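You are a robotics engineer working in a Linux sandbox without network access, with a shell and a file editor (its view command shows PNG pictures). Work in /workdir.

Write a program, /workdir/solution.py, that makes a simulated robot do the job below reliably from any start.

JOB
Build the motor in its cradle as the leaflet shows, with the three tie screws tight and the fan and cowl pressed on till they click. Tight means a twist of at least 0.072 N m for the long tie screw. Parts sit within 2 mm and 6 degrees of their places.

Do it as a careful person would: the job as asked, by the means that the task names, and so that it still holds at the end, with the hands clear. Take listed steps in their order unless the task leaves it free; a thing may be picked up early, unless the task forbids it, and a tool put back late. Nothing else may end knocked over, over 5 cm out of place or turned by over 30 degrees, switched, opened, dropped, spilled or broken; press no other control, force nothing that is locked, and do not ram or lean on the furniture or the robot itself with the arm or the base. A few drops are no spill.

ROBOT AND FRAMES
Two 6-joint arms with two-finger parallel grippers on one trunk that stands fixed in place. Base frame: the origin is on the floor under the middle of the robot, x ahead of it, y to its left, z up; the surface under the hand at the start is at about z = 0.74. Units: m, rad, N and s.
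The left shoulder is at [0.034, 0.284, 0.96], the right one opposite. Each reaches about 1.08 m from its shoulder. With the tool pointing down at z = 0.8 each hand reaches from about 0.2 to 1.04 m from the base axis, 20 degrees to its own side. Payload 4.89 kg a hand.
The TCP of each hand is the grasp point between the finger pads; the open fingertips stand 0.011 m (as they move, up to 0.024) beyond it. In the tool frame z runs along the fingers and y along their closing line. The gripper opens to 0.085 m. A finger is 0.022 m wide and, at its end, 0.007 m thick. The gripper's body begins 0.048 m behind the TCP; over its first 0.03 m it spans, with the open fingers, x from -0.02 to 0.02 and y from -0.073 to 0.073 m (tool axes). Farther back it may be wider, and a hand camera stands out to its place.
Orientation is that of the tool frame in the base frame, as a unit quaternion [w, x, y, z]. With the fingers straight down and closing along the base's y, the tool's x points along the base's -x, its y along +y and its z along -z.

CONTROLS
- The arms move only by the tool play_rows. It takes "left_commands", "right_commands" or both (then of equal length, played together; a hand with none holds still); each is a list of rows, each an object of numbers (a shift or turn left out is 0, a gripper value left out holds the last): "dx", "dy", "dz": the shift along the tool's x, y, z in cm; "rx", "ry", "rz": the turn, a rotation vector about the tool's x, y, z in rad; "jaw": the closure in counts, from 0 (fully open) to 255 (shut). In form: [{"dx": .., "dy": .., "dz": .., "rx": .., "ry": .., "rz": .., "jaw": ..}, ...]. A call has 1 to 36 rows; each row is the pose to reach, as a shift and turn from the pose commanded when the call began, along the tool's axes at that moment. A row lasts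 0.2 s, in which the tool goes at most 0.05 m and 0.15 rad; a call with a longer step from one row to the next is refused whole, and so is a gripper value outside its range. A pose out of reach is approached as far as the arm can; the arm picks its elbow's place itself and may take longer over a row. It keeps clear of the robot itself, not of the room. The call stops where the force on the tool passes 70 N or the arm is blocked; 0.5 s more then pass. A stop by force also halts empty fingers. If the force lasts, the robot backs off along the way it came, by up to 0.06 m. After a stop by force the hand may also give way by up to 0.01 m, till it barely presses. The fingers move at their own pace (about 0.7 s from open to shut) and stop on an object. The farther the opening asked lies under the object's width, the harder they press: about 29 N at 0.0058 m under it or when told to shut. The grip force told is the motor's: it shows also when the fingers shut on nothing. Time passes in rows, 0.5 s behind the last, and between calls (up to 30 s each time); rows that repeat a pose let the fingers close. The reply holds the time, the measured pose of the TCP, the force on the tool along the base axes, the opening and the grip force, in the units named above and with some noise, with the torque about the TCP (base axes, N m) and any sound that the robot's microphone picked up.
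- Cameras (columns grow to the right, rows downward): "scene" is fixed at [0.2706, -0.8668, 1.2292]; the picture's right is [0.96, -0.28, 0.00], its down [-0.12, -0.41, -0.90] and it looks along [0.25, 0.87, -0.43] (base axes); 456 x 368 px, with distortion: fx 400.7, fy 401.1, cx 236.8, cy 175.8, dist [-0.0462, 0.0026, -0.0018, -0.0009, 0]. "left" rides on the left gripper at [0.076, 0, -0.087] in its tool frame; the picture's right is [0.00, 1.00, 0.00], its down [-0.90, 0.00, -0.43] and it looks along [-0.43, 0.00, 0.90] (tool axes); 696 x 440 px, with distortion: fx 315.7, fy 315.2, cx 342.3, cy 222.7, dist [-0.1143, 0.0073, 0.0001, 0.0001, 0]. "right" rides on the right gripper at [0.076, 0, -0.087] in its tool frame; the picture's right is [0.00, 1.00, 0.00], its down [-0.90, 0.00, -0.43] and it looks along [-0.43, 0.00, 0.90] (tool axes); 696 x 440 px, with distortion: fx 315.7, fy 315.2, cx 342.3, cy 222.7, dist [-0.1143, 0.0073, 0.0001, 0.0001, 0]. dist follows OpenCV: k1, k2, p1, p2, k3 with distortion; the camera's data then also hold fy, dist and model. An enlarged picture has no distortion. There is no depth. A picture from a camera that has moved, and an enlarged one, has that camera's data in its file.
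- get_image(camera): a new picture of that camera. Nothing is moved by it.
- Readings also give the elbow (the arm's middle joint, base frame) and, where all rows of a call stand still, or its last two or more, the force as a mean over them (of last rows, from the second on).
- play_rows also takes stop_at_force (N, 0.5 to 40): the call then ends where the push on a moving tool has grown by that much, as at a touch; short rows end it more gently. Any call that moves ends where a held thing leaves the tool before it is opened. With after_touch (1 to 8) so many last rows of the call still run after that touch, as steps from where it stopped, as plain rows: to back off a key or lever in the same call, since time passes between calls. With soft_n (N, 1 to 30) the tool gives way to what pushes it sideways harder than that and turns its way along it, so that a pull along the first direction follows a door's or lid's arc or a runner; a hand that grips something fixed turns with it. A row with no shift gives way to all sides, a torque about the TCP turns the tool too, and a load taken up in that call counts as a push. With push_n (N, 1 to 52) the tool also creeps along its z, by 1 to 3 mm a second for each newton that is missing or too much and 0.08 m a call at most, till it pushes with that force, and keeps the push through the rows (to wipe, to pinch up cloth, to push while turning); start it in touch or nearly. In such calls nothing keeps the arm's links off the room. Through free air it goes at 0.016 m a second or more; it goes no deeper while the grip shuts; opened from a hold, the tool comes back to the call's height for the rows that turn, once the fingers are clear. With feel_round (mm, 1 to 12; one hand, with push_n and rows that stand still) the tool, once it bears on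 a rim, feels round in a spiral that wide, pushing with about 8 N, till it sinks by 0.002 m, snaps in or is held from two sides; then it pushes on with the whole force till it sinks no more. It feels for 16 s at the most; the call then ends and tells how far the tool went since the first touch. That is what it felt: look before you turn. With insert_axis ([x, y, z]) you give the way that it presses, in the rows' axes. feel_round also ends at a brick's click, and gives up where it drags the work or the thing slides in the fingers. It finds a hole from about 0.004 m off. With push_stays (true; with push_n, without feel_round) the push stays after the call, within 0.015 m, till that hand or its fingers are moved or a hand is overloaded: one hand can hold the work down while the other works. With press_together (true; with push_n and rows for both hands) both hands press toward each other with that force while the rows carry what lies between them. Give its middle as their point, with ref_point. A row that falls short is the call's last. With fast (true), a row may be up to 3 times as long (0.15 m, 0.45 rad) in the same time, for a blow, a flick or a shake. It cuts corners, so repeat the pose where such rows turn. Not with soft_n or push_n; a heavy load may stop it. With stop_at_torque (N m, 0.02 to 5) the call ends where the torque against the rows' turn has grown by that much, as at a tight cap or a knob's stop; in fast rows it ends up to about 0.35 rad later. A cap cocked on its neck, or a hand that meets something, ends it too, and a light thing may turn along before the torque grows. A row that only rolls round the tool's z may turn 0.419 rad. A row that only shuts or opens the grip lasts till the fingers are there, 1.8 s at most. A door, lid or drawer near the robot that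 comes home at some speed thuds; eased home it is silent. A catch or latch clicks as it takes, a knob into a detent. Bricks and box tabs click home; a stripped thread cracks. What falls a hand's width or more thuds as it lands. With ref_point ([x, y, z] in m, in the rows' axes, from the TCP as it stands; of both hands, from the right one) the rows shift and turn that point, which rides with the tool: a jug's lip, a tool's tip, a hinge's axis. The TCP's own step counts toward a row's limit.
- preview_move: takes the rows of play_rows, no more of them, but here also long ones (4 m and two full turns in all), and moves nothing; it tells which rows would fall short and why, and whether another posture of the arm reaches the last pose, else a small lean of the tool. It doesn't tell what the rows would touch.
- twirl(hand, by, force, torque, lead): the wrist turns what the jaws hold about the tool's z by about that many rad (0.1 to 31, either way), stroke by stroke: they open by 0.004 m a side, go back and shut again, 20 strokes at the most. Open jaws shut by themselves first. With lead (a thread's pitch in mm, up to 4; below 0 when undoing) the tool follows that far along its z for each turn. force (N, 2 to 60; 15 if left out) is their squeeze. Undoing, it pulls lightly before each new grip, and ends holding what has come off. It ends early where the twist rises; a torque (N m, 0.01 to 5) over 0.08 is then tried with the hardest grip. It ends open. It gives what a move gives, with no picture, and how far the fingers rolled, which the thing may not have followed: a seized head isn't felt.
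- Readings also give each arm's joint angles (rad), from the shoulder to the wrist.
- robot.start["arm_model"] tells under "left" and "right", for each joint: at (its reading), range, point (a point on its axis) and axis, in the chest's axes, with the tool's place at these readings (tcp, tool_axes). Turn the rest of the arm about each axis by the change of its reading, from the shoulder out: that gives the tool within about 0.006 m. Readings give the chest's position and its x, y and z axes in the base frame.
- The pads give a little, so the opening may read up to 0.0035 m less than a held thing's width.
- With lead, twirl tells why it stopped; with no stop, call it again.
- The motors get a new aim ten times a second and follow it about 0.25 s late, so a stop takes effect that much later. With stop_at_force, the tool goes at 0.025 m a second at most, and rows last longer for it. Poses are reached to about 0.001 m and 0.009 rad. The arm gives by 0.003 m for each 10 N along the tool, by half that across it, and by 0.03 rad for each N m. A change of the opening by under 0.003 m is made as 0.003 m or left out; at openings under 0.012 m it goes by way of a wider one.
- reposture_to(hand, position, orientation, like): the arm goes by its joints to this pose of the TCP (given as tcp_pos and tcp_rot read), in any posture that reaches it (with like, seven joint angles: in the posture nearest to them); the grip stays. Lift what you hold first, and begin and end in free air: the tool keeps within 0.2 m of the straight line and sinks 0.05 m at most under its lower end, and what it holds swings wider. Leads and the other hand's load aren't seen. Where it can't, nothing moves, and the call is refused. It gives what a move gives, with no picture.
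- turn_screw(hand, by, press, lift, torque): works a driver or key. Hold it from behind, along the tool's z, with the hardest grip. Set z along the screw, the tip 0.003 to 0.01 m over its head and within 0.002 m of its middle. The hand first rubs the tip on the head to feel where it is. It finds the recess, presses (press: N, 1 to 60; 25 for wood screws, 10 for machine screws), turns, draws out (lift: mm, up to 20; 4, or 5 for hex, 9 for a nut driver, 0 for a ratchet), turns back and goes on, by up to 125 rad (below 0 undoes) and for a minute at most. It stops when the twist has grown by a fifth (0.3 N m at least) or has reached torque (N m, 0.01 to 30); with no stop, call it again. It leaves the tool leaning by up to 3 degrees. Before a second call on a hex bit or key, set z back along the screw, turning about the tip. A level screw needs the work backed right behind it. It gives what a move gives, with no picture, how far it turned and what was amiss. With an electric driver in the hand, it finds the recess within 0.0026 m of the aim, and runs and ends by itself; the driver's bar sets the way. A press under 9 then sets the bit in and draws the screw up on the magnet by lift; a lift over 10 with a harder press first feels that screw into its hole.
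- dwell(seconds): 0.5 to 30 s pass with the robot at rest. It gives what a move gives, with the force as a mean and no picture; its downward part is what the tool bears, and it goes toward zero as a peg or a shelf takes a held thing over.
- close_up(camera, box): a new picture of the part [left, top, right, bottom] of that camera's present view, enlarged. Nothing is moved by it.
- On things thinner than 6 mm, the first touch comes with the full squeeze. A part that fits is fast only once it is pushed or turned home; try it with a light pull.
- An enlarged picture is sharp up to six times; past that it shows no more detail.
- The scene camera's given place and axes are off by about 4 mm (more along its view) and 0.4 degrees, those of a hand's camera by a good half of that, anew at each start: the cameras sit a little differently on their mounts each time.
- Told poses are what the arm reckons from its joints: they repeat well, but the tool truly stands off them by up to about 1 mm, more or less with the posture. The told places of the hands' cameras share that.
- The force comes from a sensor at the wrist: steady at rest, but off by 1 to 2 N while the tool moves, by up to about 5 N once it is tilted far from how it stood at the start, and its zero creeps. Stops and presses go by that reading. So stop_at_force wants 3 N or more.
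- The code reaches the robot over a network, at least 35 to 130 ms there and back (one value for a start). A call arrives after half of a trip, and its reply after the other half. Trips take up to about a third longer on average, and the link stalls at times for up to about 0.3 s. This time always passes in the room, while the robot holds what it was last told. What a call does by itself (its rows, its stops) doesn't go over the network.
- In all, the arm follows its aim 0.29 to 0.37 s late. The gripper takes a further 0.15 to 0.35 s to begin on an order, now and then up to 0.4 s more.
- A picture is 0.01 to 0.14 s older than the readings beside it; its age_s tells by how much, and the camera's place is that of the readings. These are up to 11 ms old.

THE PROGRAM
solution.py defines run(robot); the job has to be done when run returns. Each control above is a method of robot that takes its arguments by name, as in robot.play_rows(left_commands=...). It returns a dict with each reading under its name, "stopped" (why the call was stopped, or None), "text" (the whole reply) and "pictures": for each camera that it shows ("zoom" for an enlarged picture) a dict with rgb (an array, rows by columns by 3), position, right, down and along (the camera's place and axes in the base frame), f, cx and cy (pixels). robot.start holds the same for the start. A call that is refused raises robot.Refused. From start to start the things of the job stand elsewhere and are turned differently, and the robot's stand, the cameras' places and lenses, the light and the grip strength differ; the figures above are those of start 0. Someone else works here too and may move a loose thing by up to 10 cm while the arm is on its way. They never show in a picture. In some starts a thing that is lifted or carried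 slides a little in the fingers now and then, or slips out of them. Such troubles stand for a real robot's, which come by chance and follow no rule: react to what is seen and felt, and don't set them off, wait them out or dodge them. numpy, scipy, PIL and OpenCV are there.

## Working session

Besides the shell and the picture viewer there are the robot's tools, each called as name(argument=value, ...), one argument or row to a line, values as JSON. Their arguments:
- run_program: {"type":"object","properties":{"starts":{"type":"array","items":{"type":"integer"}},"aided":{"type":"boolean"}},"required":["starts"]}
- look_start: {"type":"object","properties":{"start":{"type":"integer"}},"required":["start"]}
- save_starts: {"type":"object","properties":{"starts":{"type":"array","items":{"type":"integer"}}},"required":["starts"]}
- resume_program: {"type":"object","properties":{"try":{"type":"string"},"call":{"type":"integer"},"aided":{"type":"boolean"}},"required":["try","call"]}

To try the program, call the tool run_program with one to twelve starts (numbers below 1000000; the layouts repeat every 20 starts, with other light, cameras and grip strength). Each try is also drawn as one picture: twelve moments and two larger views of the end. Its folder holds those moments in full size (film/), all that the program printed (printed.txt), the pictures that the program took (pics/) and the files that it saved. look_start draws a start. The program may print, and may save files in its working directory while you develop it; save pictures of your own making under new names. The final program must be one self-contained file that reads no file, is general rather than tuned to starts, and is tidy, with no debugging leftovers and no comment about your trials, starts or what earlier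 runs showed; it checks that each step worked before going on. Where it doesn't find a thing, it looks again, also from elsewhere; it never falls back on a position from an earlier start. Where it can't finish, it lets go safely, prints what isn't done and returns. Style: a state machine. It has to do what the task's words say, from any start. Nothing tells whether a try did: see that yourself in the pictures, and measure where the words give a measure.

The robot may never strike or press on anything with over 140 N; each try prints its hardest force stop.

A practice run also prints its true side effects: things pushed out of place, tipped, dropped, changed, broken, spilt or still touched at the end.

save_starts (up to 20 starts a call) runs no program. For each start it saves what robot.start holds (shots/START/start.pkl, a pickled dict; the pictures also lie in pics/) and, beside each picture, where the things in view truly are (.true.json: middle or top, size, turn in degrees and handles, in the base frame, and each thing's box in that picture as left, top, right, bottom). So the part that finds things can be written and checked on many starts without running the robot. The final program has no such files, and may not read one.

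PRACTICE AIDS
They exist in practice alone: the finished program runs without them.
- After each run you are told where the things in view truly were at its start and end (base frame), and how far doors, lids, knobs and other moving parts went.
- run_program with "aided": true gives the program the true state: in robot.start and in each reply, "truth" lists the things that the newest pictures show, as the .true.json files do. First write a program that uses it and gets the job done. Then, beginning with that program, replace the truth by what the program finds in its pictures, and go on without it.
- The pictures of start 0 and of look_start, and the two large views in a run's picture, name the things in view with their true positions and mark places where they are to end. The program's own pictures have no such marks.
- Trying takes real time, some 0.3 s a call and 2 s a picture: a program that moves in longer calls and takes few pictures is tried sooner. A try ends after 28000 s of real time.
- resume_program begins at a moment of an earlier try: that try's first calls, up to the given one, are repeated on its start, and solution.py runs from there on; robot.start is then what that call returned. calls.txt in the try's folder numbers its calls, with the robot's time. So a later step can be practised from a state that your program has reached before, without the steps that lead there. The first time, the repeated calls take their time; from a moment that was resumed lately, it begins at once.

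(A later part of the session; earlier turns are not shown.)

```bash
cd /workdir && cat src/b_table.py src/c_vision.py
```

```text
BOSSES, PINS = (38, 0, 3), (38, 60, 3)        # where the screws and the cradle's pins stand

PLATE = (Shape("cradle's plate", 75, 6)
         .tube(0, 53, 0, 6).tube(0, 16, 0, 6, at=(53, 45, 4)).tube(0, 4.5, 6, 11, at=(61, 45, 4)))
STAND = Shape("rotor stand", 26, 42).tube(0, 19, 0, 42)
RACK = Shape("screw rack", 22, 36).tube(0, 12, 0, 36)
HOLDER = (Shape("screwdriver holder", 19, 74, sure=0.3)
          .ring((4.2, 74)).line((13, -11, 74), (13, 11, 74), count=4).box((-13, -13, 0), (13, 13, 74)))
CRADLE = (Shape("cradle", 46, 46, top=2, period=120, stand=PLATE)
          .ring((45.7, 33.4), (26.25, 33.6)).tube(26, 46, 6, 34)
          .ring((3.15, 43.3), (1, 45.7), at=PINS).tube(0, 3.15, 34, 43.3, at=PINS))
FLANGE = (Shape("flange", 46, 24, top=4, period=120)
          .ring((45.55, 9.8), (30.35, 14), (14.05, 22), (5.5, 15), (16.1, 21.8), (6.48, 16), (13.05, 21), (29.2, 12.8))
          .ring((46, 4.5), (32.05, 10.3))
          .ring((5.85, 23.8), (4.8, 24), (2.6, 21.7), at=BOSSES).ring((3.65, 9.6), at=PINS)
          .tube(5.5, 46, 4, 10).tube(29.2, 32, 10, 13.8, wall=False).tube(5.5, 16.4, 10, 16, wall=False)
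          .tube(13.1, 16.4, 10, 22).tube(3.6, 6.1, 10, 24, at=BOSSES))
BEARING = (Shape("bearing", 13, 8, top=3, reversible=True)
           .ring((12.5, 8), (10.92, 8), (7.18, 8), (5.6, 8), (12.94, 0.4)).tube(5.1, 13, 0, 8))
STATOR = (Shape("stator", 29, 66, top=2)
          .ring((25.85, 65.6), (28.8, 65), (29, 61.2), (29, 0.1), (26.2, 60.5))
          .tube(26, 29, 0, 66).tube(16, 26, 12, 54, wall=False))
ROTOR = (Shape("rotor", 15.5, 130, top=2, stand=STAND, sunk=5, sure=0.3)
         .ring((13.6, 75.5), (14.5, 74), (14.6, 71.5), (3.2, 130), (4.45, 128.3), (4.5, 123.6), (6.8, 88.5))
         .tube(0, 15.4, 42, 70).tube(0, 14.5, 38, 75.5, wall=False).tube(0, 7, 75.5, 88.5)
         .tube(0, 4.95, 88.5, 97.5).tube(0, 4.5, 97.5, 128.3))
SHIELD = (Shape("end shield", 44, 37, top=4, period=120)
          .ring((5.45, 36.8), (22.76, 30.05), (24.67, 30.05), (17.0, 36.7), (25.7, 29))
          .ring((2.56, 25.4), at=BOSSES).ring((5.88, 26), at=BOSSES, arc=(-47, 47))
          .line((42, 4.3, 26), (21.8, 23.2, 26), count=3).line((42, -4.3, 26), (21.8, -23.2, 26), count=3)
          .tube(5.4, 17.2, 26, 37).tube(22.7, 25.8, 26, 29.6, wall=False).tube(5.4, 32, 20, 26, wall=False)
          .tube(2.6, 6, 0, 26, at=BOSSES).box((20, -13, 20), (33, 13, 26), count=3))
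SCREW = (Shape("tie screw", 4.5, 67, top=2, stand=RACK, sunk=3, sure=0.3)
         .ring((3.25, 67), (4.35, 65.9), (4.4, 62.5), (2.2, 0.4)).tube(0, 4.4, 62.5, 66.5).tube(0, 2.4, 0.4, 62.5))
SEAL = (Shape("seal", 10, 9, top=3, reversible=True)
        .ring((10, 8.15), (9.2, 9), (5.46, 9), (4.64, 8.15), (10, 0.8), (4.64, 0.85)).tube(4.7, 10, 0, 9))
FAN = (Shape("fan", 23, 13, top=3, period=45)
       .ring((22.96, 1.8), (8, 12.85), (4.63, 13)).tube(4.7, 8, 0, 13, wall=False).tube(4.7, 23, 0, 1.8, wall=False)
       .line((8, 0.8, 12), (22.8, 0.8, 12), (22.8, -0.8, 12), (8, -0.8, 12), count=8)
       .box((8, -0.8, 0), (22.8, 0.8, 12), count=8))
COWL = (Shape("cowl", 29, 40, top=4, period=45)
        .ring((23.96, 40), (20.88, 39.9), (19.14, 39.9), (15.87, 39.9), (14.13, 39.9), (10.85, 39.9), (29, 0))
        .line((6, 0.8, 39.9), (24, 0.8, 39.9), count=8).line((6, -0.8, 39.9), (24, -0.8, 39.9), count=8)
        .tube(0, 29, 0, 36).tube(0, 27, 36, 39.9, wall=False))
DRIVER = (Shape("screwdriver", 17, 206, top=1, period=180, stand=HOLDER, sunk=2, lobes=(0.027, -0.045),
                sure=0.35)
          .ring((15.8, 200), (15.8, 190), (12, 128), (12.3, 108))
          .tube(0, 2.9, 8, 100).tube(0, 11.3, 109, 152, wall=False).tube(0, 15, 152, 199, wall=False))


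def fingertip_reach(opening):
    """How far the fingertips stand beyond the TCP."""
    return float(np.interp(opening / MM, [0, 10, 18, 28, 38, 52, 65, 85],
                           [23.9, 24.0, 24.1, 23.6, 22.5, 20.2, 17.3, 10.7])) * MM


def fingers(opening):
    """The two fingers in the tool frame, a little larger than they are."""
    inner, tip = opening / 2 / MM - 0.5, fingertip_reach(opening) / MM + 1
    return (Shape("fingers").box((-12, inner, tip - 39), (12, inner + 9, tip), count=2)
            .box((-12, inner, tip - 39), (12, inner + 16, tip - 6), count=2)
            .box((-21, inner, -60), (21, 74, tip - 38), count=2))

# -------------------------------------------------------------------- vision

class View:
    """An undistorted picture with its camera's pose and its brightness slopes."""

    def __init__(self, picture, mount=None, tint=None):
        rgb = np.ascontiguousarray(picture["rgb"])
        self.f, self.cx, self.cy = picture["f"], picture["cx"], picture["cy"]
        axes = np.column_stack([picture["right"], picture["down"], picture["along"]])
        self.told = Pose(picture["position"], Rotation.from_matrix(axes).as_matrix())
        self.camera = self.told * mount if mount else self.told
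        self.image = cv2.GaussianBlur(rgb.astype(np.float32), (0, 0), 1.1)
        self.size = np.array(rgb.shape[1::-1])
        self.dx = cv2.Sobel(self.image, cv2.CV_32F, 1, 0, scale=1 / 8)
        self.dy = cv2.Sobel(self.image, cv2.CV_32F, 0, 1, scale=1 / 8)
        self.grain = max(0.35, float(np.percentile(np.linalg.norm(self.dx, axis=2), 30)) * 1.3)
        self.tint, self.maps, self.blockers = tint, None, []

    def edge_maps(self):
        if self.maps is None:
            self.maps = direction_maps(self.dx / self.grain, self.dy / self.grain)
        return self.maps

    def pixels(self):
        return np.stack(np.meshgrid(*(np.arange(float(size)) for size in self.size)), -1)

    def table_colour(self):
        grid = np.stack(np.meshgrid(*np.linspace(*WORK_AREA, 60).T, [TABLE]), -1).reshape(-1, 3)
        uv = self.project(grid)
        return np.median(self.read(self.image, uv[self.inside(uv)]), axis=0)

    def bare(self, uv):
        """Which pixels have the table's colour, in light or shade."""
        shade = np.log((self.read(self.image, uv) + 8) / (self.tint + 8))
        grey = shade.mean(-1, keepdims=True)
        return (np.linalg.norm(shade - grey, axis=-1) < 0.16) & (grey[..., 0] > -0.75)

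    def shows(self, uv, solids):
        """Which pixels one of the solids covers."""
        far = self.camera.p + self.rays(uv).reshape(-1, 3)
        covered = np.zeros(len(far), bool)
        for shape, pose in solids:
            covered |= shape.hides(pose.local(far), pose.local(self.camera.p))
        return covered.reshape(uv.shape[:-1])

    def project(self, points):
        local = self.camera.local(points)
        depth = np.maximum(local[..., 2:], 1e-3)
        return local[..., :2] / depth * self.f + [self.cx, self.cy]

    def rays(self, uv):
        flat = (np.asarray(uv, float) - [self.cx, self.cy]) / self.f
        return np.concatenate([flat, np.ones_like(flat[..., :1])], -1) @ self.camera.R.T

    def on_level(self, uv, level):
        rays = self.rays(uv)
        return self.camera.p + rays * (level - self.camera.p[2]) / np.minimum(rays[..., 2:], -0.05)

    def inside(self, uv, margin=3):
        return np.all((uv >= margin) & (uv < self.size - margin), axis=-1)

    def scale(self, point):
        """Pixels to the metre at a point."""
        return self.f / max(self.camera.local(point)[2], 0.02)

    @staticmethod
    def read(image, uv):
        uv = np.asarray(uv, np.float32)
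        flat = uv.reshape(-1, 2)
        padded = np.pad(flat, ((0, -len(flat) % 1024), (0, 0))).reshape(-1, 1024, 2)
        values = cv2.remap(image, padded, None, cv2.INTER_LINEAR, borderMode=cv2.BORDER_REPLICATE)
        return values.reshape(-1, *image.shape[2:])[:len(flat)].reshape(*uv.shape[:-1], *image.shape[2:])

    def slopes(self, uv, normal):
        """The slopes of the colours across and along an edge, in units of the grain."""
        dx, dy = self.read(self.dx, uv), self.read(self.dy, uv)
        nx, ny = normal[..., :1], normal[..., 1:]
        return (dx * nx + dy * ny) / self.grain, (dy * nx - dx * ny) / self.grain


class Outline:
    """The edge points of a shape that a view shows, with their normals in the picture."""

    def __init__(self, view, shape, pose, blockers=(), spacing=5):
        eye = view.camera.p
        points, tangents, self.tags = shape.edges(pose.local(eye), spacing / view.scale(pose.at(shape.middle)))
        world = pose.at(points)
        uv = view.project(world)
        along = view.project(world + tangents @ pose.R.T * 1e-4) - uv
        keep = view.inside(uv) & ~shape.hides(points, pose.local(eye))
        for other, place in [*blockers, *view.blockers]:
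            keep &= ~other.hides(place.local(world), place.local(eye))
        along = unit(along[keep])
        self.points, self.uv, self.tags = points[keep], uv[keep], self.tags[keep]
        self.normal = np.column_stack([-along[:, 1], along[:, 0]])


def edge_worth(across, along):
    """Between 0 and 1: how much the slopes look like an edge of the wanted direction."""
    across, along = np.sum(across ** 2, axis=-1), np.sum(along ** 2, axis=-1)
    return np.maximum(across - 3 * along, 0) / (across + along + 12)


def nearest_edges(view, uv, normal, reach):
    """For each point the offset of the best edge within reach along its normal, and its weight."""
    steps = np.arange(-np.ceil(reach) - 1, np.ceil(reach) + 1.5, 0.5 if reach < 5 else 1.0)
    tangent = np.column_stack([normal[:, 1], -normal[:, 0]])
    line = uv[:, None] + steps[:, None] * normal[:, None]
    band = line[None] + np.array([-1.5, 0, 1.5])[:, None, None, None] * tangent[None, :, None]
    across, along = (slope.mean(0) for slope in view.slopes(band, normal[None, :, None]))
    strength, worth = np.linalg.norm(across, axis=-1), edge_worth(across, along)
    before, here, after = strength[:, :-2], strength[:, 1:-1], strength[:, 2:]
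    merit = (here > before) * (here >= after) * worth[:, 1:-1] * here ** 0.3
    merit *= np.exp(-(steps[1:-1] / reach) ** 2 * 1.5)
    rows, best = np.arange(len(uv)), merit.argmax(1)
    before, here, after = before[rows, best], here[rows, best], after[rows, best]
    between = 0.5 * (after - before) / np.maximum(2 * here - before - after, 1e-6)
    offset = steps[1:-1][best] + np.clip(between, -0.5, 0.5) * (steps[1] - steps[0])
    return offset, worth[rows, best + 1] * (merit[rows, best] > 0)


def edge_equations(view, outline, pose, reach):
    """Weighted equations of the edge offsets, in shifts and turns of the thing and of the camera."""
    world = pose.at(outline.points)
    offset, weight = nearest_edges(view, view.project(world), outline.normal, reach)
    local = view.camera.local(world)
    gain = np.column_stack([outline.normal, -np.sum(outline.normal * local[:, :2], 1) / local[:, 2]])
    metres = local[:, 2] / view.f
    outward = gain @ view.camera.R.T
    thing = np.hstack([outward, np.cross(world - pose.p, outward)])
    camera = -np.hstack([gain, np.cross(local, gain)])
    weight = weight / (1 + (offset / max(0.4 * reach, 0.8)) ** 2) ** 2
    return thing, camera, offset * metres, weight


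def direction_maps(dx, dy, count=12):
    """For each of count directions, a picture of how well thin edges of that normal show."""
    xx, xy, yy = np.sum(dx * dx, 2), np.sum(dx * dy, 2), np.sum(dy * dy, 2)
    whole, maps = xx + yy, []
    for angle in np.arange(count) * np.pi / count:
        cos, sin = np.float32(np.cos(angle)), np.float32(np.sin(angle))
        across = cos * cos * xx + 2 * cos * sin * xy + sin * sin * yy
        around = cv2.blur(across, (7, 7))
        maps.append(np.maximum(4 * across - 3 * whole, 0) / (0.7 * whole + 0.6 * around + 12))
    return np.array(maps)


def slide_scores(maps, uv, normal, reach):
    """The mean edge worth of an outline for each shift within reach (columns, rows)."""
    reach = np.asarray(reach, int)
    bins = np.round(np.arctan2(normal[:, 1], normal[:, 0]) / np.pi * len(maps)).astype(int) % len(maps)
    scores = np.zeros(2 * reach[::-1] + 1, np.float32)
    size = np.array(maps.shape[:0:-1])
    for point, k in zip(np.round(uv).astype(int), bins):
        low, high = np.maximum(point - reach, 0), np.minimum(point + reach + 1, size)
        if np.all(high > low):
            a, b = low - point + reach, high - point + reach
            scores[a[1]:b[1], a[0]:b[0]] += maps[k, low[1]:high[1], low[0]:high[0]]
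    return scores / max(len(uv), 1)


def peaks(scores, count, apart):
    """The best local maxima as (score, column, row)."""
    rows, columns = np.nonzero(scores >= cv2.dilate(scores, np.ones((2 * apart + 1,) * 2, np.uint8)))
    order = np.argsort(-scores[rows, columns])[:count]
    return [(float(scores[rows[k], columns[k]]), columns[k], rows[k]) for k in order]


class Fit:
    """A pose measured in a view: how well its edges show, and how firmly they fix the pose."""

    def __init__(self, pose, score=0.0, firmness=None):
        self.pose, self.score = pose, score
        self.firmness = np.zeros((6, 6)) if firmness is None else firmness


def slack(shift, angles, axes=np.eye(3), lever=(0, 0, 0)):
    """How far a pose may be off: mm along the axes, degrees about them round a pivot lever behind its foot."""
    effect = np.block([[axes, np.cross(axes.T, lever).T], [np.zeros((3, 3)), axes]])
    return effect @ np.diag(np.r_[np.multiply(shift, MM), np.multiply(angles, DEG)] ** 2) @ effect.T


def refine(view, shape, guess, spread, blockers=(), reaches=(6, 4, 3, 2, 1.5)):
    """Pulls a shape onto the edges near it, as far as the slack in spread lets it."""
    pose, prior = guess, np.linalg.inv(spread)
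    for reach in reaches:
        outline = Outline(view, shape, pose, blockers)
        if len(outline.uv) < 12:
            return Fit(pose)
        thing, _, offset, weight = edge_equations(view, outline, pose, reach)
        weight = weight * min(1.0, 60 / len(weight)) / (0.15 * MM) ** 2
        firmness = thing.T @ (thing * weight[:, None])
        away = np.r_[pose.p - guess.p, turn_vector(pose.R @ guess.R.T)]
        step = np.linalg.solve(firmness + prior, thing.T @ (offset * weight) - prior @ away)
        pose = Pose(pose.p + step[:3], turn(step[3:]) @ pose.R)
    offset, worth = nearest_edges(view, view.project(pose.at(outline.points)), outline.normal, 2)
    return Fit(pose, float(np.mean(worth * np.exp(-(offset / 1.3) ** 2))), firmness)


def match(view, shape, guess, spread, blockers=(), reach=4 * MM, variants=None, tries=3):
    """The best fit of a shape within reach of a guess, or of any variant of the guess."""
    found = []
    for start in variants or [guess]:
        outline = Outline(view, shape, start, blockers, spacing=7)
        if len(outline.uv) < 10:
            continue
        middle = start.at(outline.points.mean(0))
        pixels = int(min(reach * view.scale(middle), 150)) + 1
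        scores = slide_scores(view.edge_maps(), outline.uv, outline.normal, (pixels, pixels))
        slope = (view.project(middle + np.eye(3) * 1e-4) - view.project(middle)).T / 1e-4
        loose = spread[:3, :3] @ slope.T
        for score, column, row in peaks(cv2.GaussianBlur(scores, (0, 0), 1.0), tries, 3):
            shift = loose @ np.linalg.solve(slope @ loose, [column - pixels, row - pixels])
            found.append((score, start.moved(shift)))
    found.sort(key=lambda item: -item[0])
    fits = [refine(view, shape, pose, spread, blockers) for _, pose in found[:tries]]
    return max(fits, key=lambda fit: fit.score, default=Fit(guess))


def solve_mount(views, fits, start):
    """How the camera truly sits on its hand, and where the thing is that all views show."""
    spread = np.array([2.5 * MM, 2.5 * MM, 5 * MM] + [0.005] * 3 + [0.01, 0.01, 1 * MM] + [0.002, 0.002, 0.2])
    wobble = np.diag(np.square([0.25 * MM] * 3 + [0.002] * 3))
    matrix, pull = np.diag(1 / spread ** 2), np.zeros(12)
    for view, fit in zip(views, fits):
        pose = view.told * view.camera.inverse() * fit.pose
        axes, lever = view.told.R, np.cross(np.eye(3), pose.p - view.told.p).T
        effect = np.hstack([-np.block([[axes, lever @ axes], [np.zeros((3, 3)), axes]]), np.eye(6)])
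        weight = np.linalg.inv(np.linalg.inv(fit.firmness + np.eye(6)) + wobble)
        matrix += effect.T @ weight @ effect
        pull += effect.T @ weight @ np.r_[pose.p - start.p, turn_vector(pose.R @ start.R.T)]
    found = np.linalg.solve(matrix, pull)
    return Pose(found[:3], turn(found[3:6])), Pose(start.p + found[6:9], yawed(start.yaw + found[11]))


def calibrated(views, shape, start):
    """The camera's mount and the pose of a thing on the table; and how many of the views agree with them."""
    mount, pose = Pose(), start
    for depths, reach in ((range(-12, 13, 3), 12 * MM), ((-2, 0, 2), 3 * MM)):
        fits = []
        for view in views:
            view.camera = view.told * mount
            variants = [pose.moved(unit(pose.p - view.camera.p) * depth * MM) for depth in depths]
            fits.append(match(view, shape, pose, slack((3, 3, 3), (0.3, 0.3, 3)), (), reach, variants, tries=5))
        sure = [k for k, fit in enumerate(fits) if fit.score > 0.5]
        mount, pose = solve_mount([views[k] for k in sure], [fits[k] for k in sure], Pose(start.p, pose.R))
    return mount, pose, len(sure)


def standing(shape, pose):
    """The stand of a thing that waits at a pose, as a list of solids."""
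    return [(shape.stand, pose.raised(-shape.sunk))] if shape.stand else []


def apartness(view, shape, pose):
    """Two shares: how well the thing covers the table, and how much bare table is round it."""
    solids = [(shape, pose)] + standing(shape, pose)
    corners = view.project(np.vstack([solid.hull(place) for solid, place in solids]))
    pitch = (shape.stand or shape).radius / 14 * view.scale(pose.p)
    uv = np.stack(np.meshgrid(*(np.arange(a - 7 * pitch, b + 7 * pitch, pitch)
                                for a, b in zip(corners.min(0), corners.max(0)))), -1)
    away = cv2.distanceTransform(np.uint8(~view.shows(uv, solids)), cv2.DIST_L2, 3)
    seen, bare = view.inside(uv) & ~view.shows(uv, view.blockers), view.bare(uv)
    body, halo = away == 0, (away > 2.5) & (away < 4.5)
    return np.sum(body & seen & ~bare) / max(body.sum(), 1), np.mean(bare[halo & seen].tolist() or [0])


def sightings(view, shape, table, count=4):
    """Fits of a waiting thing at the places of a view where its top rings show best."""
    level = table + shape.sunk
    corners = view.on_level([[0, 0], [view.size[0], 0], view.size, [0, view.size[1]]], level + shape.rings[0][3])
    low, high = np.maximum(corners[:, :2].min(0), WORK_AREA[0]), np.minimum(corners[:, :2].max(0), WORK_AREA[1])
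    if np.any(high - low < 20 * MM):
        return []
    pitch = max(np.sqrt(np.prod(high - low)) / 500, min(shape.radius / 10, 1.25 * MM))
    grid = np.stack(np.meshgrid(*(np.arange(a, b, pitch) for a, b in zip(low, high))), -1)
    scores, planes = 0, {}
    for _, _, radius, z, _, _ in shape.rings[:shape.top]:
        key = round(z / (2 * MM))
        if key not in planes:
            flat = view.read(view.image, view.project(np.dstack([grid, np.full(grid.shape[:2], level + z)])))
            planes[key] = direction_maps(*(cv2.Sobel(flat, cv2.CV_32F, *way, scale=0.125 / view.grain)
                                           for way in ((1, 0), (0, 1))))
        angles = np.arange(24) * np.pi / 12
        normal, half = np.column_stack([np.cos(angles), np.sin(angles)]), np.array(grid.shape[1::-1]) // 2
        scores = scores + slide_scores(planes[key], half + normal * radius / pitch, normal, half)
    fits = []
    for _, column, row in peaks(cv2.GaussianBlur(scores, (0, 0), 0.7), count, 6):
        guess = Pose([*(low + pitch * np.array([column, row])), level])
        fits.append(match(view, shape, guess, slack((2, 2, 0.5), (0.1, 0.1, 3)), standing(shape, guess),
                          reach=3 * MM, variants=shape.turns(guess), tries=2))
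    return fits



def patches(mask, count=4):
    """The largest connected parts of a mask, each as a mask."""
    total, labels = cv2.connectedComponents(cv2.dilate(np.uint8(mask), np.ones((5, 5), np.uint8)))
    parts = sorted((mask & (labels == k) for k in range(1, total)), key=np.sum, reverse=True)
    return [part for part in parts[:count] if part.sum() >= 40]


def corners(mask):
    """The pixels at the corners of the box round a mask."""
    return np.array([[x, y] for x in (columns.min(), columns.max()) for y in (rows.min(), rows.max())])
```

```bash
cd /workdir && cat src/d_arm.py src/e_bench.py
```

```text
# ----------------------------------------------------------------------- arm

def tool(position, yaw=0.0, pitch=0.0):
    """A tool pose with the fingers down, turned by yaw and leaned forward by pitch."""
    return Pose(position, yawed(yaw) @ turn([0, -pitch, 0]) @ DOWN)


def fingertips(point, opening, yaw, pitch=0.0):
    """The tool pose that has the middle between its fingertips at a point."""
    return tool(point, yaw, pitch) * Pose(-UP * fingertip_reach(opening))


def heading(pose):
    """The yaw of a tool pose."""
    return float(np.arctan2(-pose.R[0, 1], pose.R[1, 1]))


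def jaw_count(opening):
    return float(np.interp(opening / MM, [0, 10.4, 18.4, 28.4, 38.4, 52.4, 65.3, 85.2],
                           [255, 225, 200, 170, 140, 100, 60, 0]))


class Arm:
    """One arm with its hand and camera, moved by absolute poses."""

    def __init__(self, robot, side):
        self.robot, self.side, self.sign = robot, side, 1 if side == "left" else -1
        self.clicks = 0                                            # how many it has heard
        self.take(robot.start)
        self.aim = self.pose
        self.lens = robot.start["pictures"][side]
        self.seat = self.pose.inverse() * View(self.lens).told     # the camera as told, in the tool frame
        self.mount = Pose()                                        # what calibration adds to that
        self.table, self.tint = TABLE, None                        # the table as this arm and camera find it
        self.middles = []                                          # how far aside the camera has seen held parts

    def take(self, reply):
        w, x, y, z = reply[self.side + "_tcp_rot"]
        self.pose = Pose(reply[self.side + "_tcp_pos"], Rotation.from_quat([x, y, z, w]).as_matrix())
        self.opening, self.squeeze = reply[self.side + "_gripper_width"], reply[self.side + "_finger_force"]
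        self.stopped = reply["stopped"]
        self.clicks += bool(re.search("heard:.*(snap|click)", reply["text"]))

    def mirrored(self, place):
        """The upright hand's pose at a place that is given for the left arm."""
        return tool(np.multiply(place, [1, self.sign, 1]))

    def commands(self, poses, jaw=None):
        rows = []
        for pose in poses:
            step = self.aim.inverse() * pose
            values = np.r_[step.p * 100, turn_vector(step.R)].round(5).tolist()
            rows.append(dict(zip(("dx", "dy", "dz", "rx", "ry", "rz"), values)))
            if jaw is not None:
                rows[-1]["jaw"] = round(jaw)
        return {self.side + "_commands": rows}

    def reaches(self, *poses):
        return "would fall short" not in self.robot.preview_move(**self.commands(poses))["text"]

    def play(self, poses, jaw=None, **options):
        """Goes through poses, one a row.  Returns whether the call ran to its end."""
        for first in range(0, len(poses), 36):
            start, batch = self.aim, poses[first:first + 36]
            self.take(self.robot.play_rows(**self.commands(batch, jaw), **options))
            self.aim = batch[-1]
            if self.stopped:
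                way = unit(self.aim.p - start.p)
                on_line = Pose(start.p + way * (way @ (self.pose.p - start.p)), self.aim.R)
                self.aim = on_line if "row's line" in self.stopped else self.pose
                return False
        return True

    def line(self, start, end, step):
        """Poses from start to end; the yaw changes without passing the half turn."""
        first, last = heading(start), heading(end)
        lean = yawed(-first) @ start.R
        leaning = turn_vector(yawed(-last) @ end.R @ lean.T)
        count = int(np.ceil(max(norm(end.p - start.p) / step, (abs(last - first) + norm(leaning)) / 0.14, 1)))
        return [Pose(start.p + (end.p - start.p) * t, yawed(first + (last - first) * t) @ turn(leaning * t) @ lean)
                for t in np.arange(1, count + 1) / count]

    def move(self, *goals, step=0.035, jaw=None, **options):
        """Goes through free air along straight lines."""
        poses = []
        for goal in goals:
            poses += self.line(poses[-1] if poses else self.aim, goal, step)
        arrived = self.play(poses + poses[-1:], jaw, **options)
        off = self.aim.inverse() * self.pose
        if arrived and norm(off.p) < 2 * MM and norm(turn_vector(off.R)) < 0.02:
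            self.aim = self.aim * Pose(off.p * 0.2, turn(turn_vector(off.R) * 0.2))
        return arrived and norm(off.p) < 5 * MM

    def settle(self, goal, point=(0, 0, 0), within=0.75 * MM):
        """Nudges the aim till a point of the tool stands over where the goal pose has it."""
        for _ in range(3):
            miss = (goal.at(point) - self.pose.at(point)) * [1, 1, 0]
            if norm(miss) > within:
                self.play([self.aim.moved(0.7 * miss)] * 2)

    def grip(self, opening):
        self.play([self.aim], jaw_count(opening))

    def rest(self, seconds=0.5):
        self.take(self.robot.dwell(seconds=seconds))

    def turn_screw(self, **options):
        """Works the driver for one call.  Returns how far it turned."""
        reply = self.robot.turn_screw(hand=self.side, **options)
        self.take(reply)
        self.aim = self.pose
        return abs(reply["turned"])

    def overview(self):
        return self.picture([0, 0, *self.lens["rgb"].shape[1::-1]])

    def picture(self, box):
        reply = self.robot.close_up(camera=self.side, box=[int(value) for value in box])
        view = View(reply["pictures"]["zoom"], self.mount, self.tint)
        if self.tint is None:
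            view.tint = self.tint = view.table_colour()
        view.blockers = [(fingers(self.opening), self.pose)]
        return view

    def look(self, points, margin=6 * MM):
        """An enlarged picture of the place where the points are."""
        local = (self.pose * self.seat * self.mount).local(np.atleast_2d(points))
        depth = np.maximum(local[:, 2:], 0.03)
        flat = local[:, :2] / depth
        squared = np.minimum(np.sum(flat ** 2, 1, keepdims=True), 2)
        k1, k2 = self.lens["dist"][:2]
        uv = flat * (1 + k1 * squared + k2 * squared ** 2) * self.lens["f"] + [self.lens["cx"], self.lens["cy"]]
        pad = margin / depth * self.lens["f"]
        low, high = (uv - pad).min(0), (uv + pad).max(0)
        size = np.array(self.lens["rgb"].shape[1::-1])
        half = size / 2 * np.clip(max(*(high - low) / size, self.lens["f"] / depth.mean() / FINEST), 1 / 6, 1)
        middle = np.clip((low + high) / 2, half, size - half)
        return self.picture([*(middle - half), *(middle + half)])

    def viewpoint(self, target, distance, yaw, slant, pitch=0.0):
        """The tool pose whose camera sees the target from that far, along a ray slanted forward."""
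        pose = tool(target, yaw, pitch)
        ray = yawed(yaw) @ [np.sin(slant), 0, -np.cos(slant)]
        return pose.moved(-ray * distance - pose.R @ self.seat.p)

# --------------------------------------------------------------------- bench

COUNTS = {CRADLE: 1, FLANGE: 1, BEARING: 2, STATOR: 1, ROTOR: 1, SHIELD: 1, SCREW: 3, DRIVER: 1, SEAL: 1, FAN: 1,
          COWL: 1}


class Thing:
    """A shape at a pose.  One that is astray neither stands on the table nor waits in its stand."""

    def __init__(self, shape, pose, worth=0.0, astray=False):
        self.shape, self.pose, self.worth, self.astray = shape, pose, worth, astray

    def stand(self):
        return [] if self.astray else standing(self.shape, self.pose)

    def overlaps(self, other):
        return norm((self.pose.p - other.pose.p)[:2]) < 0.8 * (self.shape.radius + other.shape.radius)


def underside(opening):
    """Points on the lowest faces of the gripper, its camera and the wrist, in the tool frame."""
    half, tip = opening / 2 / MM, fingertip_reach(opening) / MM
    faces = [(-11, 11, half, half + 7, tip), (-11, 11, half, half + 14, tip - 6), (-20, 20, half, half + 30, -12),
             (-20, 20, 0, 73, -28), (-55, 100, 0, 20, -80), (-38, 38, 0, 38, -95), (-110, 110, 0, 110, -185)]
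    points = [(x, side * y, z) for x0, x1, y0, y1, z in faces for side in (-1, 1)
              for x in np.linspace(x0, x1, 9) for y in np.linspace(y0, y1, 5)]
    return np.array(points) * MM


class Bench:
    """What is known to be on the table: waiting things, their stands, and the motor as far as it is built."""

    def __init__(self):
        self.loose, self.built, self.stands = [], [], []

    def having(self, shape):
        return [thing for thing in self.loose if thing.shape is shape]

    def missing(self):
        known = [thing.shape for thing in self.loose + self.built]
        return [shape for shape, count in COUNTS.items() if known.count(shape) < count]

    def topmost(self, shape):
        return [thing for thing in self.stands + self.built if thing.shape is shape][-1]

    def solids(self, but=None):
        things = [thing for thing in self.loose + self.built + self.stands if thing is not but]
        return [(thing.shape, thing.pose) for thing in things] + sum((thing.stand() for thing in self.loose), [])

    def forget(self, thing):
        self.loose, self.built = ([other for other in things if other is not thing] for things in (self.loose, self.built))

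    def take(self, thing):
        """Notes that a thing has left its place, and that its stand stays."""
        self.forget(thing)
        for stand in (Thing(*solid) for solid in thing.stand()):
            if not any(stand.overlaps(other) for other in self.stands):
                self.stands.append(stand)

    def free_places(self, near, room):
        """Places on the table with that much room round them, the nearest first."""
        grid = np.mgrid[0.33:0.52:0.02, -0.44:0.45:0.02].reshape(2, -1).T
        grid = grid[gaps(np.column_stack([grid, 0 * grid[:, 0]]), self.posts())[0].min(1) > room]
        return grid[np.argsort(np.linalg.norm(grid - near[:2], axis=1))]

    def learn(self, view, table, shapes):
        """Takes in the things of these shapes that a view shows; the best fit explains a place."""
        seen = []
        for shape in shapes:
            for fit in sightings(view, shape, table, COUNTS[shape] + 3):
                cover, apart = apartness(view, shape, fit.pose)
                worth = fit.score * cover * (0.85 * cover if shape is SCREW else apart)
                if fit.score > 0.42 and worth > 0.3:
                    seen.append(Thing(shape, fit.pose, worth))
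        kept = []
        for thing in sorted(self.loose + seen, key=lambda thing: -thing.worth):
            alike = sum(other.shape is thing.shape for other in kept + self.built)
            if alike < COUNTS[thing.shape] and not any(thing.overlaps(other) for other in kept + self.built):
                kept.append(thing)
        self.loose = kept

    def riddles(self, view, table):
        """Which pixels show something on the table that no known thing explains."""
        uv = view.pixels()
        ground, solid = view.on_level(uv, table)[..., :2], ~view.bare(uv)
        known = np.uint8(view.shows(uv[::2, ::2], self.solids() + view.blockers))
        known = cv2.resize(cv2.dilate(known, np.ones((5, 5), np.uint8)), tuple(view.size)) > 0
        _, labels = cv2.connectedComponents(np.uint8(solid))
        beyond = np.unique(labels[~np.all((ground > WORK_AREA[0]) & (ground < WORK_AREA[1]), -1)])
        return solid & ~known & ~np.isin(labels, beyond)

    def landing(self, view, pixel, table):
        """Where the ray through a pixel first meets a known thing or the table."""
        points = np.array([view.on_level(pixel, level) for level in table + np.arange(160, -1, -2) * MM])
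        inside = np.maximum(*gaps(points, self.posts())).min(1, initial=1.0) < 0
        return points[inside.argmax()] if inside.any() else points[-1]

    def posts(self, but=None):
        """All solids as upright cylinders: x, y, radius and top."""
        rows = []
        for shape, pose in self.solids(but):
            rows += [[*pose.at([x, y, 0])[:2], outer, pose.p[2] + top] for x, y, _, outer, _, top in shape.tubes]
            rows += [[*pose.at(axes @ (low + high) / 2)[:2], norm((high - low)[:2]) / 2, pose.p[2] + high[2]]
                     for low, high, axes in shape.boxes]
        return np.array(rows).reshape(-1, 4)


def gaps(points, posts):
    """How far each point is beside and above each post."""
    beside = np.linalg.norm(points[:, None, :2] - posts[:, :2], axis=-1) - posts[:, 2]
    return beside, points[:, None, 2] - posts[:, 3]


def clearance(points, posts):
    return float(np.maximum(*gaps(points, posts)).min(initial=1.0))
```

```bash
cd /workdir && sed -n 1,300p src/f_task.py
```

```text
# ---------------------------------------------------------------------- steps

class Grasp:
    """Where the fingers take a part.  Lengths are given in mm, angles in degrees.

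    width, height: the width that is gripped, and the height on the part that the fingertips aim at.
    yaws: the first hand yaw against the part that suits the fingers, and how it repeats.
    spare, pinch: how much wider than the part the fingers open, and how much narrower they are told to shut.
    """

    def __init__(self, width, height, yaws=(0, 0), spare=14, pinch=9):
        self.width, self.point, self.yaws = width * MM, UP * height * MM, np.multiply(yaws, DEG)
        self.opening, self.shut = (width + spare) * MM, max(width - pinch, 0) * MM


class Step:
    """How one part is taken and set.  Lengths are given in mm.

    top, side: the grasp from above, and the one across the part for when it has fallen over.
    base, spot: the thing that it is aimed at, and the place on that.
    seat, lead: the height of its foot over the table when set, and how much higher it first meets its base.
    short, drop: how far over its seat it may be let go, and the height over its seat that it is lowered to.
    press: the opening and the force with which the fingertips push it home; clicks: it clicks as it gets there.
    """

    def __init__(self, shape, top, side, base, seat, lead, short=2, drop=-8, spot=(0, 0), press=None, clicks=False):
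        self.shape, self.top, self.side, self.base = shape, top, side, base
        self.seat, self.lead, self.short, self.drop = np.array([seat, lead, short, drop]) * MM
        self.spot, self.press, self.clicks = np.array([*spot, 0]) * MM, press, clicks


STEPS = [
    Step(FLANGE, Grasp(32.8, 14.8, (0, 60), spare=10), None, CRADLE, 31, 11),
    Step(BEARING, Grasp(26, 2.5), Grasp(26, 4), FLANGE, 47, 6, short=5.5, press=(13, 25)),
    Step(STATOR, Grasp(58, 38), Grasp(58, 20), FLANGE, 41, 14),
    Step(ROTOR, Grasp(9, 99), Grasp(31, 56), STATOR, 15.3, 92),
    Step(BEARING, Grasp(26, 2.5), Grasp(26, 4), ROTOR, 103.8, 42, short=12, press=(13, 25)),
    Step(SHIELD, Grasp(34.4, 31), None, ROTOR, 87, 39),
    *(Step(SCREW, Grasp(8.8, 47), Grasp(5, 28), SHIELD, 54.5, 59, short=36, drop=27, spot=spot, press=(0, 4))
      for spot in Shape.spots(BOSSES)),
    Step(DRIVER, Grasp(30, 149, (0, 90), pinch=30), Grasp(24, 122), HOLDER, 2, 72, short=4),
    Step(SEAL, Grasp(20, 2, pinch=2.5), Grasp(20, 4.5, pinch=2.5), ROTOR, 124, 22, short=20.5, press=(13, 12)),
    Step(FAN, Grasp(46, 2, (22.5, 45)), Grasp(46, 4, (22.5, 45)), ROTOR, 133.7, 12, short=6, press=(13, 30),
         clicks=True),
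    Step(COWL, Grasp(58, 14), Grasp(58, 12), SHIELD, 113, 34, short=6, press=(0, 30), clicks=True),
]
SCREW_STEPS = [step for step in STEPS if step.shape is SCREW]

# Places of the left hand; those of the right are mirrored.
LOOKOUTS = [(0.36, 0.24, 1.12), (0.45, 0.2, 1.14), (0.4, 0.38, 1.1), (0.4, 0.08, 1.1)]
PARK = (0.38, 0.58, 1.12)
HANDOVER, HANDOVER_YAW = (0.35, 0.15, 0.99), 68 * DEG

CALIBRATION = [(0.26, 0, 0, 0), (0.2, 0, 12, 0), (0.21, 90, 30, 0), (0.21, -90, 10, 0), (0.23, 130, 35, 0),
               (0.24, 45, 55, 30), (0.22, 0, 35, 0)]    # distance, yaw, slant and pitch of the views of the cradle
LEANS = np.array([0, -12, 12, -20, 20, -30, 30]) * DEG  # for a part too near the arm's base for an upright hand
FALLEN_OVER = 50 * DEG                                  # a part tilted by more is taken across and handed over
RUN_DOWN = 5.5 * MM                                     # the driver's tip in a screw that is home, under a loose one's top
TWIST = 0.12                                            # N m, well over what counts as tight
SETBACKS = 14                                           # how many one step may have


class Trouble(Exception):
    """Something that the job can't go on with."""


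class Builder:
    """The state machine: each state is a method that returns the next state."""

    def __init__(self, robot):
        self.robot = robot
        self.arms = {side: Arm(robot, side) for side in ("left", "right")}
        self.arm = self.arms["left"]                     # the arm in work; the other is parked, or is the giver
        self.bench = Bench()
        self.todo = list(STEPS)
        self.slack_screws = list(SCREW_STEPS)
        self.thing = None                                # the part in work
        self.picker = self.grasp = self.approach = None  # the arm that takes it, and how: the hand's yaw and lean
        self.hold = None                                 # its pose in the tool frame while it is held
        self.giver = None                                # the arm that holds it out to the other
        self.before = None                               # the arm, its pose and its view of the motor without the part
        self.bad_yaws = []                               # those at which a grip of this part has failed
        self.setbacks = self.misses = 0

    def run(self):
        state = self.survey
        try:
            while state:
                state = state()
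        except (Trouble, self.robot.Refused) as trouble:
            self.give_up(trouble)

    @property
    def step(self):
        return self.todo[0]

    def again(self, state, why):
        """Counts a setback and goes on with the state that mends it."""
        why = f"the {self.step.shape.name} {why}"
        self.setbacks += 1
        if self.setbacks > SETBACKS:
            raise Trouble(why)
        print(why + "; trying again")
        return state

    def lost(self):
        return self.again(self.search, "has slipped out of the fingers")

    # ------------------------------------------------------------ moving about

    def other(self, arm):
        return self.arms["right" if arm.side == "left" else "left"]

    def use(self, arm):
        """Hands the work to an arm and parks the other."""
        if arm is not self.arm:
            self.travel(self.arm.mirrored(PARK))
            self.arm = arm

    def travel(self, goal, opening=None):
        """Goes to the goal in an arch as high as the things on the way need.  Returns whether it got there."""
        arm, posts = self.arm, self.bench.posts(self.thing if self.hold else None)
        body = underside(max(arm.opening, opening or 0))
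        if self.hold:
            body = np.vstack([body, self.thing.shape.hull(self.hold)])
        poses, lifts = [arm.aim] + arm.line(arm.aim, goal, 0.015), []
        for pose in poses:
            beside, above = gaps(pose.at(body), posts)
            lifts.append(max((18 if self.hold else 10) * MM - above[beside < 15 * MM].min(initial=1.0), 0))
        lifts = arch(np.array(lifts))
        bends = np.nonzero(np.r_[1, np.diff(lifts, 2) < -1e-5, 1])[0]
        return arm.move(*(poses[k].raised(lifts[k]) for k in bends), goal,
                        jaw=None if opening is None else jaw_count(opening))

    def measure(self, thing, shift, reach, angles=(0.2, 0.2, 4), sure=1.0):
        """Fits a thing anew near where it was; a sure fit replaces its pose."""
        shape = thing.shape
        view = self.arm.look(shape.hull(thing.pose), reach + 3 * MM)
        if self.hold:
            view.blockers.append((self.thing.shape, self.held()))
        if self.giver:
            view.blockers.append((fingers(self.giver.opening), self.giver.pose))
        spread = slack(shift, angles, lever=-thing.pose.R @ shape.middle * thing.astray)
        variants = shape.turns(thing.pose) if reach > 10 * MM else None
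        fit = match(view, shape, thing.pose, spread, self.bench.solids(thing), reach, variants)
        if fit.score > shape.sure * sure:
            thing.pose = fit.pose
        return fit.score > shape.sure * sure

    # ------------------------------------------------------- getting to know it

    def scan(self, shapes):
        """Looks for waiting things from where the hand is: widely first, then closely at what is left unexplained."""
        arm, bench = self.arm, self.bench
        wide = arm.picture([110, 0, 574, 293])
        bench.learn(wide, arm.table, [shape for shape in shapes if shape not in (SCREW, DRIVER)])
        if set(shapes) & set(bench.missing()):
            bench.learn(arm.overview(), arm.table, [shape for shape in bench.missing() if shape is not SCREW])
        for patch in patches(bench.riddles(wide, arm.table)):
            if set(shapes) & set(bench.missing()):
                bench.learn(arm.look(wide.on_level(corners(patch), arm.table), 10 * MM), arm.table, bench.missing())

    def lookouts(self):
        """Goes from one place with a view of the table to the next."""
        for place in LOOKOUTS:
            for arm in (self.arm, self.other(self.arm)):
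                self.use(arm)
                self.travel(arm.mirrored(place), 0.085)
                yield

    def survey(self):
        for _ in self.lookouts():
            self.scan(self.bench.missing())
            if not self.bench.missing():
                return self.calibrate
        raise Trouble("not found: " + ", ".join(shape.name for shape in self.bench.missing()))

    def calibrate(self):
        """Finds how each camera sits on its hand from views of the cradle."""
        cradle = self.bench.having(CRADLE)[0]
        for arm in (self.arms["right"], self.arms["left"]):
            self.use(arm)
            views = []
            for distance, yaw, slant, pitch in CALIBRATION:
                angles = np.array([-yaw * arm.sign, slant, pitch]) * DEG
                pose = arm.viewpoint(cradle.pose.at(UP * 0.034), distance, *angles)
                if clearance(pose.at(underside(arm.opening)), self.bench.posts()) > 12 * MM and self.travel(pose):
                    views.append(arm.look(CRADLE.hull(cradle.pose), 8 * MM))
            arm.mount, cradle.pose, agreeing = calibrated(views, CRADLE, Pose([*cradle.pose.p[:2], TABLE], cradle.pose.R))
            if agreeing < 3:
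                raise Trouble("the cradle doesn't show well enough to calibrate the cameras")
            arm.table = cradle.pose.p[2]
        self.bench.forget(cradle)
        self.bench.built.append(cradle)
        self.bench.stands.append(Thing(PLATE, cradle.pose))
        return self.choose

    # ---------------------------------------------------- finding a lost part

    def search(self):
        """Looks for a part that is gone: in what has changed about the motor, then all over the table."""
        shape, last = self.thing.shape, self.thing.pose.p
        self.hold = None
        self.bench.forget(self.thing)
        self.arm.move(self.arm.aim.raised(0.06), step=0.02)
        self.dismiss_giver()
        for _ in self.lookouts():
            self.scan([shape])
            if shape not in self.bench.missing():
                return self.choose
        raise Trouble(f"the {shape.name} isn't to be found")

    # ---------------------------------------------------------- taking a part

    def choose(self):
        """Settles which part is next, and with which hand and how it can be taken."""
        if not self.todo:
            return self.finish
        step = self.step
        thing = self.thing = self.bench.having(step.shape)[0]
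        if thing.astray and self.in_place(step.short if step.press else 2 * MM):
            return self.settle_in
        self.grasp = step.top if thing.pose.tilt < FALLEN_OVER else step.side
        for arm in sorted(self.arms.values(), key=lambda arm: -arm.sign * thing.pose.p[1]):
            if not thing.astray:
                thing.pose.p[2] = arm.table + step.shape.sunk
            for self.approach in self.approaches() if self.grasp else ():
                hand = self.grip_pose()[0]
                if arm.reaches(hand.raised(0.2), hand.moved([-10 * MM, 0, 0])):
                    self.picker = arm
                    return self.sight
        raise Trouble(f"the {step.shape.name} lies where no hand can take it")

    def approaches(self):
        """For each lean of the hand the yaw that leaves most room and turns the wrist least."""
        pose = self.thing.pose
        yaws, upright = np.arange(-5, 6) * 15 * DEG, 0
        if self.grasp is self.step.side:
            upright = np.clip(pose.tilt - np.pi / 2, -30 * DEG, 30 * DEG)
            if pose.tilt < np.pi - FALLEN_OVER:
                yaws = wrap(np.arctan2(-pose.R[1, 2], -pose.R[0, 2]) + np.array([0, -10, 10]) * DEG)
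        for lean in upright + LEANS:
            rooms = [min(self.grip_pose((yaw, lean))[1], 12 * MM) - abs(wrap(yaw - np.median(yaws))) * MM
                     - 15 * MM * sum(abs(wrap(yaw - bad, np.pi)) < 25 * DEG for bad in self.bad_yaws) for yaw in yaws]
            yield yaws[np.argmax(rooms)], lean

    def grip_pose(self, approach=None):
        """The hand's pose on the part, as deep as there is room for; and how much room the fingers have there."""
        grasp, pose, (yaw, lean) = self.grasp, self.thing.pose, approach or self.approach
        first, period = grasp.yaws
        if period:
            yaw += wrap(pose.yaw + first - yaw, period)
        axes, beyond = tool(pose.p, yaw, lean).R, 10 * MM
        play = beyond - 1.5 * MM
        if grasp is self.step.top:
            axes, beyond = swing(UP, pose.R[:, 2]) @ axes, 0
            play = self.thing.shape.height - grasp.point[2] - 3 * MM
        posts, body = self.bench.posts(self.thing), underside(grasp.opening)
        for back in np.arange(0, play, 0.5 * MM):
            hand = Pose(pose.at(grasp.point), axes) * Pose(UP * (beyond - back - fingertip_reach(grasp.width)))
            points = hand.at(body)
            room = clearance(points, posts)
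            if room > 0.7 * MM and hand.at(underside(grasp.width))[:, 2].min() > self.arm.table + 0.7 * MM:
                return hand, room - back
        return hand, room - play - 10 * MM

    def sight(self):
        """Measures what the part is to go on, with the hand that will bring it and at the yaw that it will have."""
        step, hand = self.step, self.grip_pose()[0]
        self.use(self.picker if self.grasp is step.top else self.other(self.picker))
        arm, base = self.arm, self.bench.topmost(SHIELD if step.shape is DRIVER else step.base)
        keyed = step.shape.period and self.grasp is step.top and step.shape is not DRIVER
        yaw = heading(self.hand_for(0, hand.inverse() * self.thing.pose)) if keyed else 0
        self.travel(arm.viewpoint(self.bench.topmost(CRADLE).pose.at(UP * 0.034), 0.27, yaw, 12 * DEG), 0.085)
        self.measure(base, (1, 1, 0.3), 4 * MM, (0.5, 0.5, 1))
        self.before = arm, arm.aim, arm.overview()
        self.use(self.picker)
        return self.locate

    def locate(self):
        """Measures the part from over it, first from afar and then from just before the grip."""
        thing, grasp = self.thing, self.grasp
        top = thing.shape.hull(thing.pose)[:, 2].max() - thing.pose.at(grasp.point)[2] + 10 * MM
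        far = max(top + 20 * MM, self.arm.table + 85 * MM - thing.pose.at(grasp.point)[2])
        for height, shift, reach in ((far, 3, 14 * MM), (top + 4 * MM, 2, 4 * MM)):
            self.travel(self.grip_pose()[0] * Pose(-UP * height), grasp.opening)
            level, tilt = (1, 1) if thing.astray else (0.3, 0.2)
            if not self.measure(thing, (shift, shift, level), reach, (tilt, tilt, 4)) and not self.giver:
                return self.again(self.search, "isn't where it was")
        return self.grip

    def grip(self):
        arm, grasp, thing = self.arm, self.grasp, self.thing
        goal = self.grip_pose()[0]
        above = goal * Pose(UP * goal.local(arm.aim.p)[2])
        arm.move(above)
        if not arm.move(goal, step=0.005, stop_at_force=6):
            if norm(arm.pose.p - goal.p) > 3 * MM:
                arm.move(above)
```

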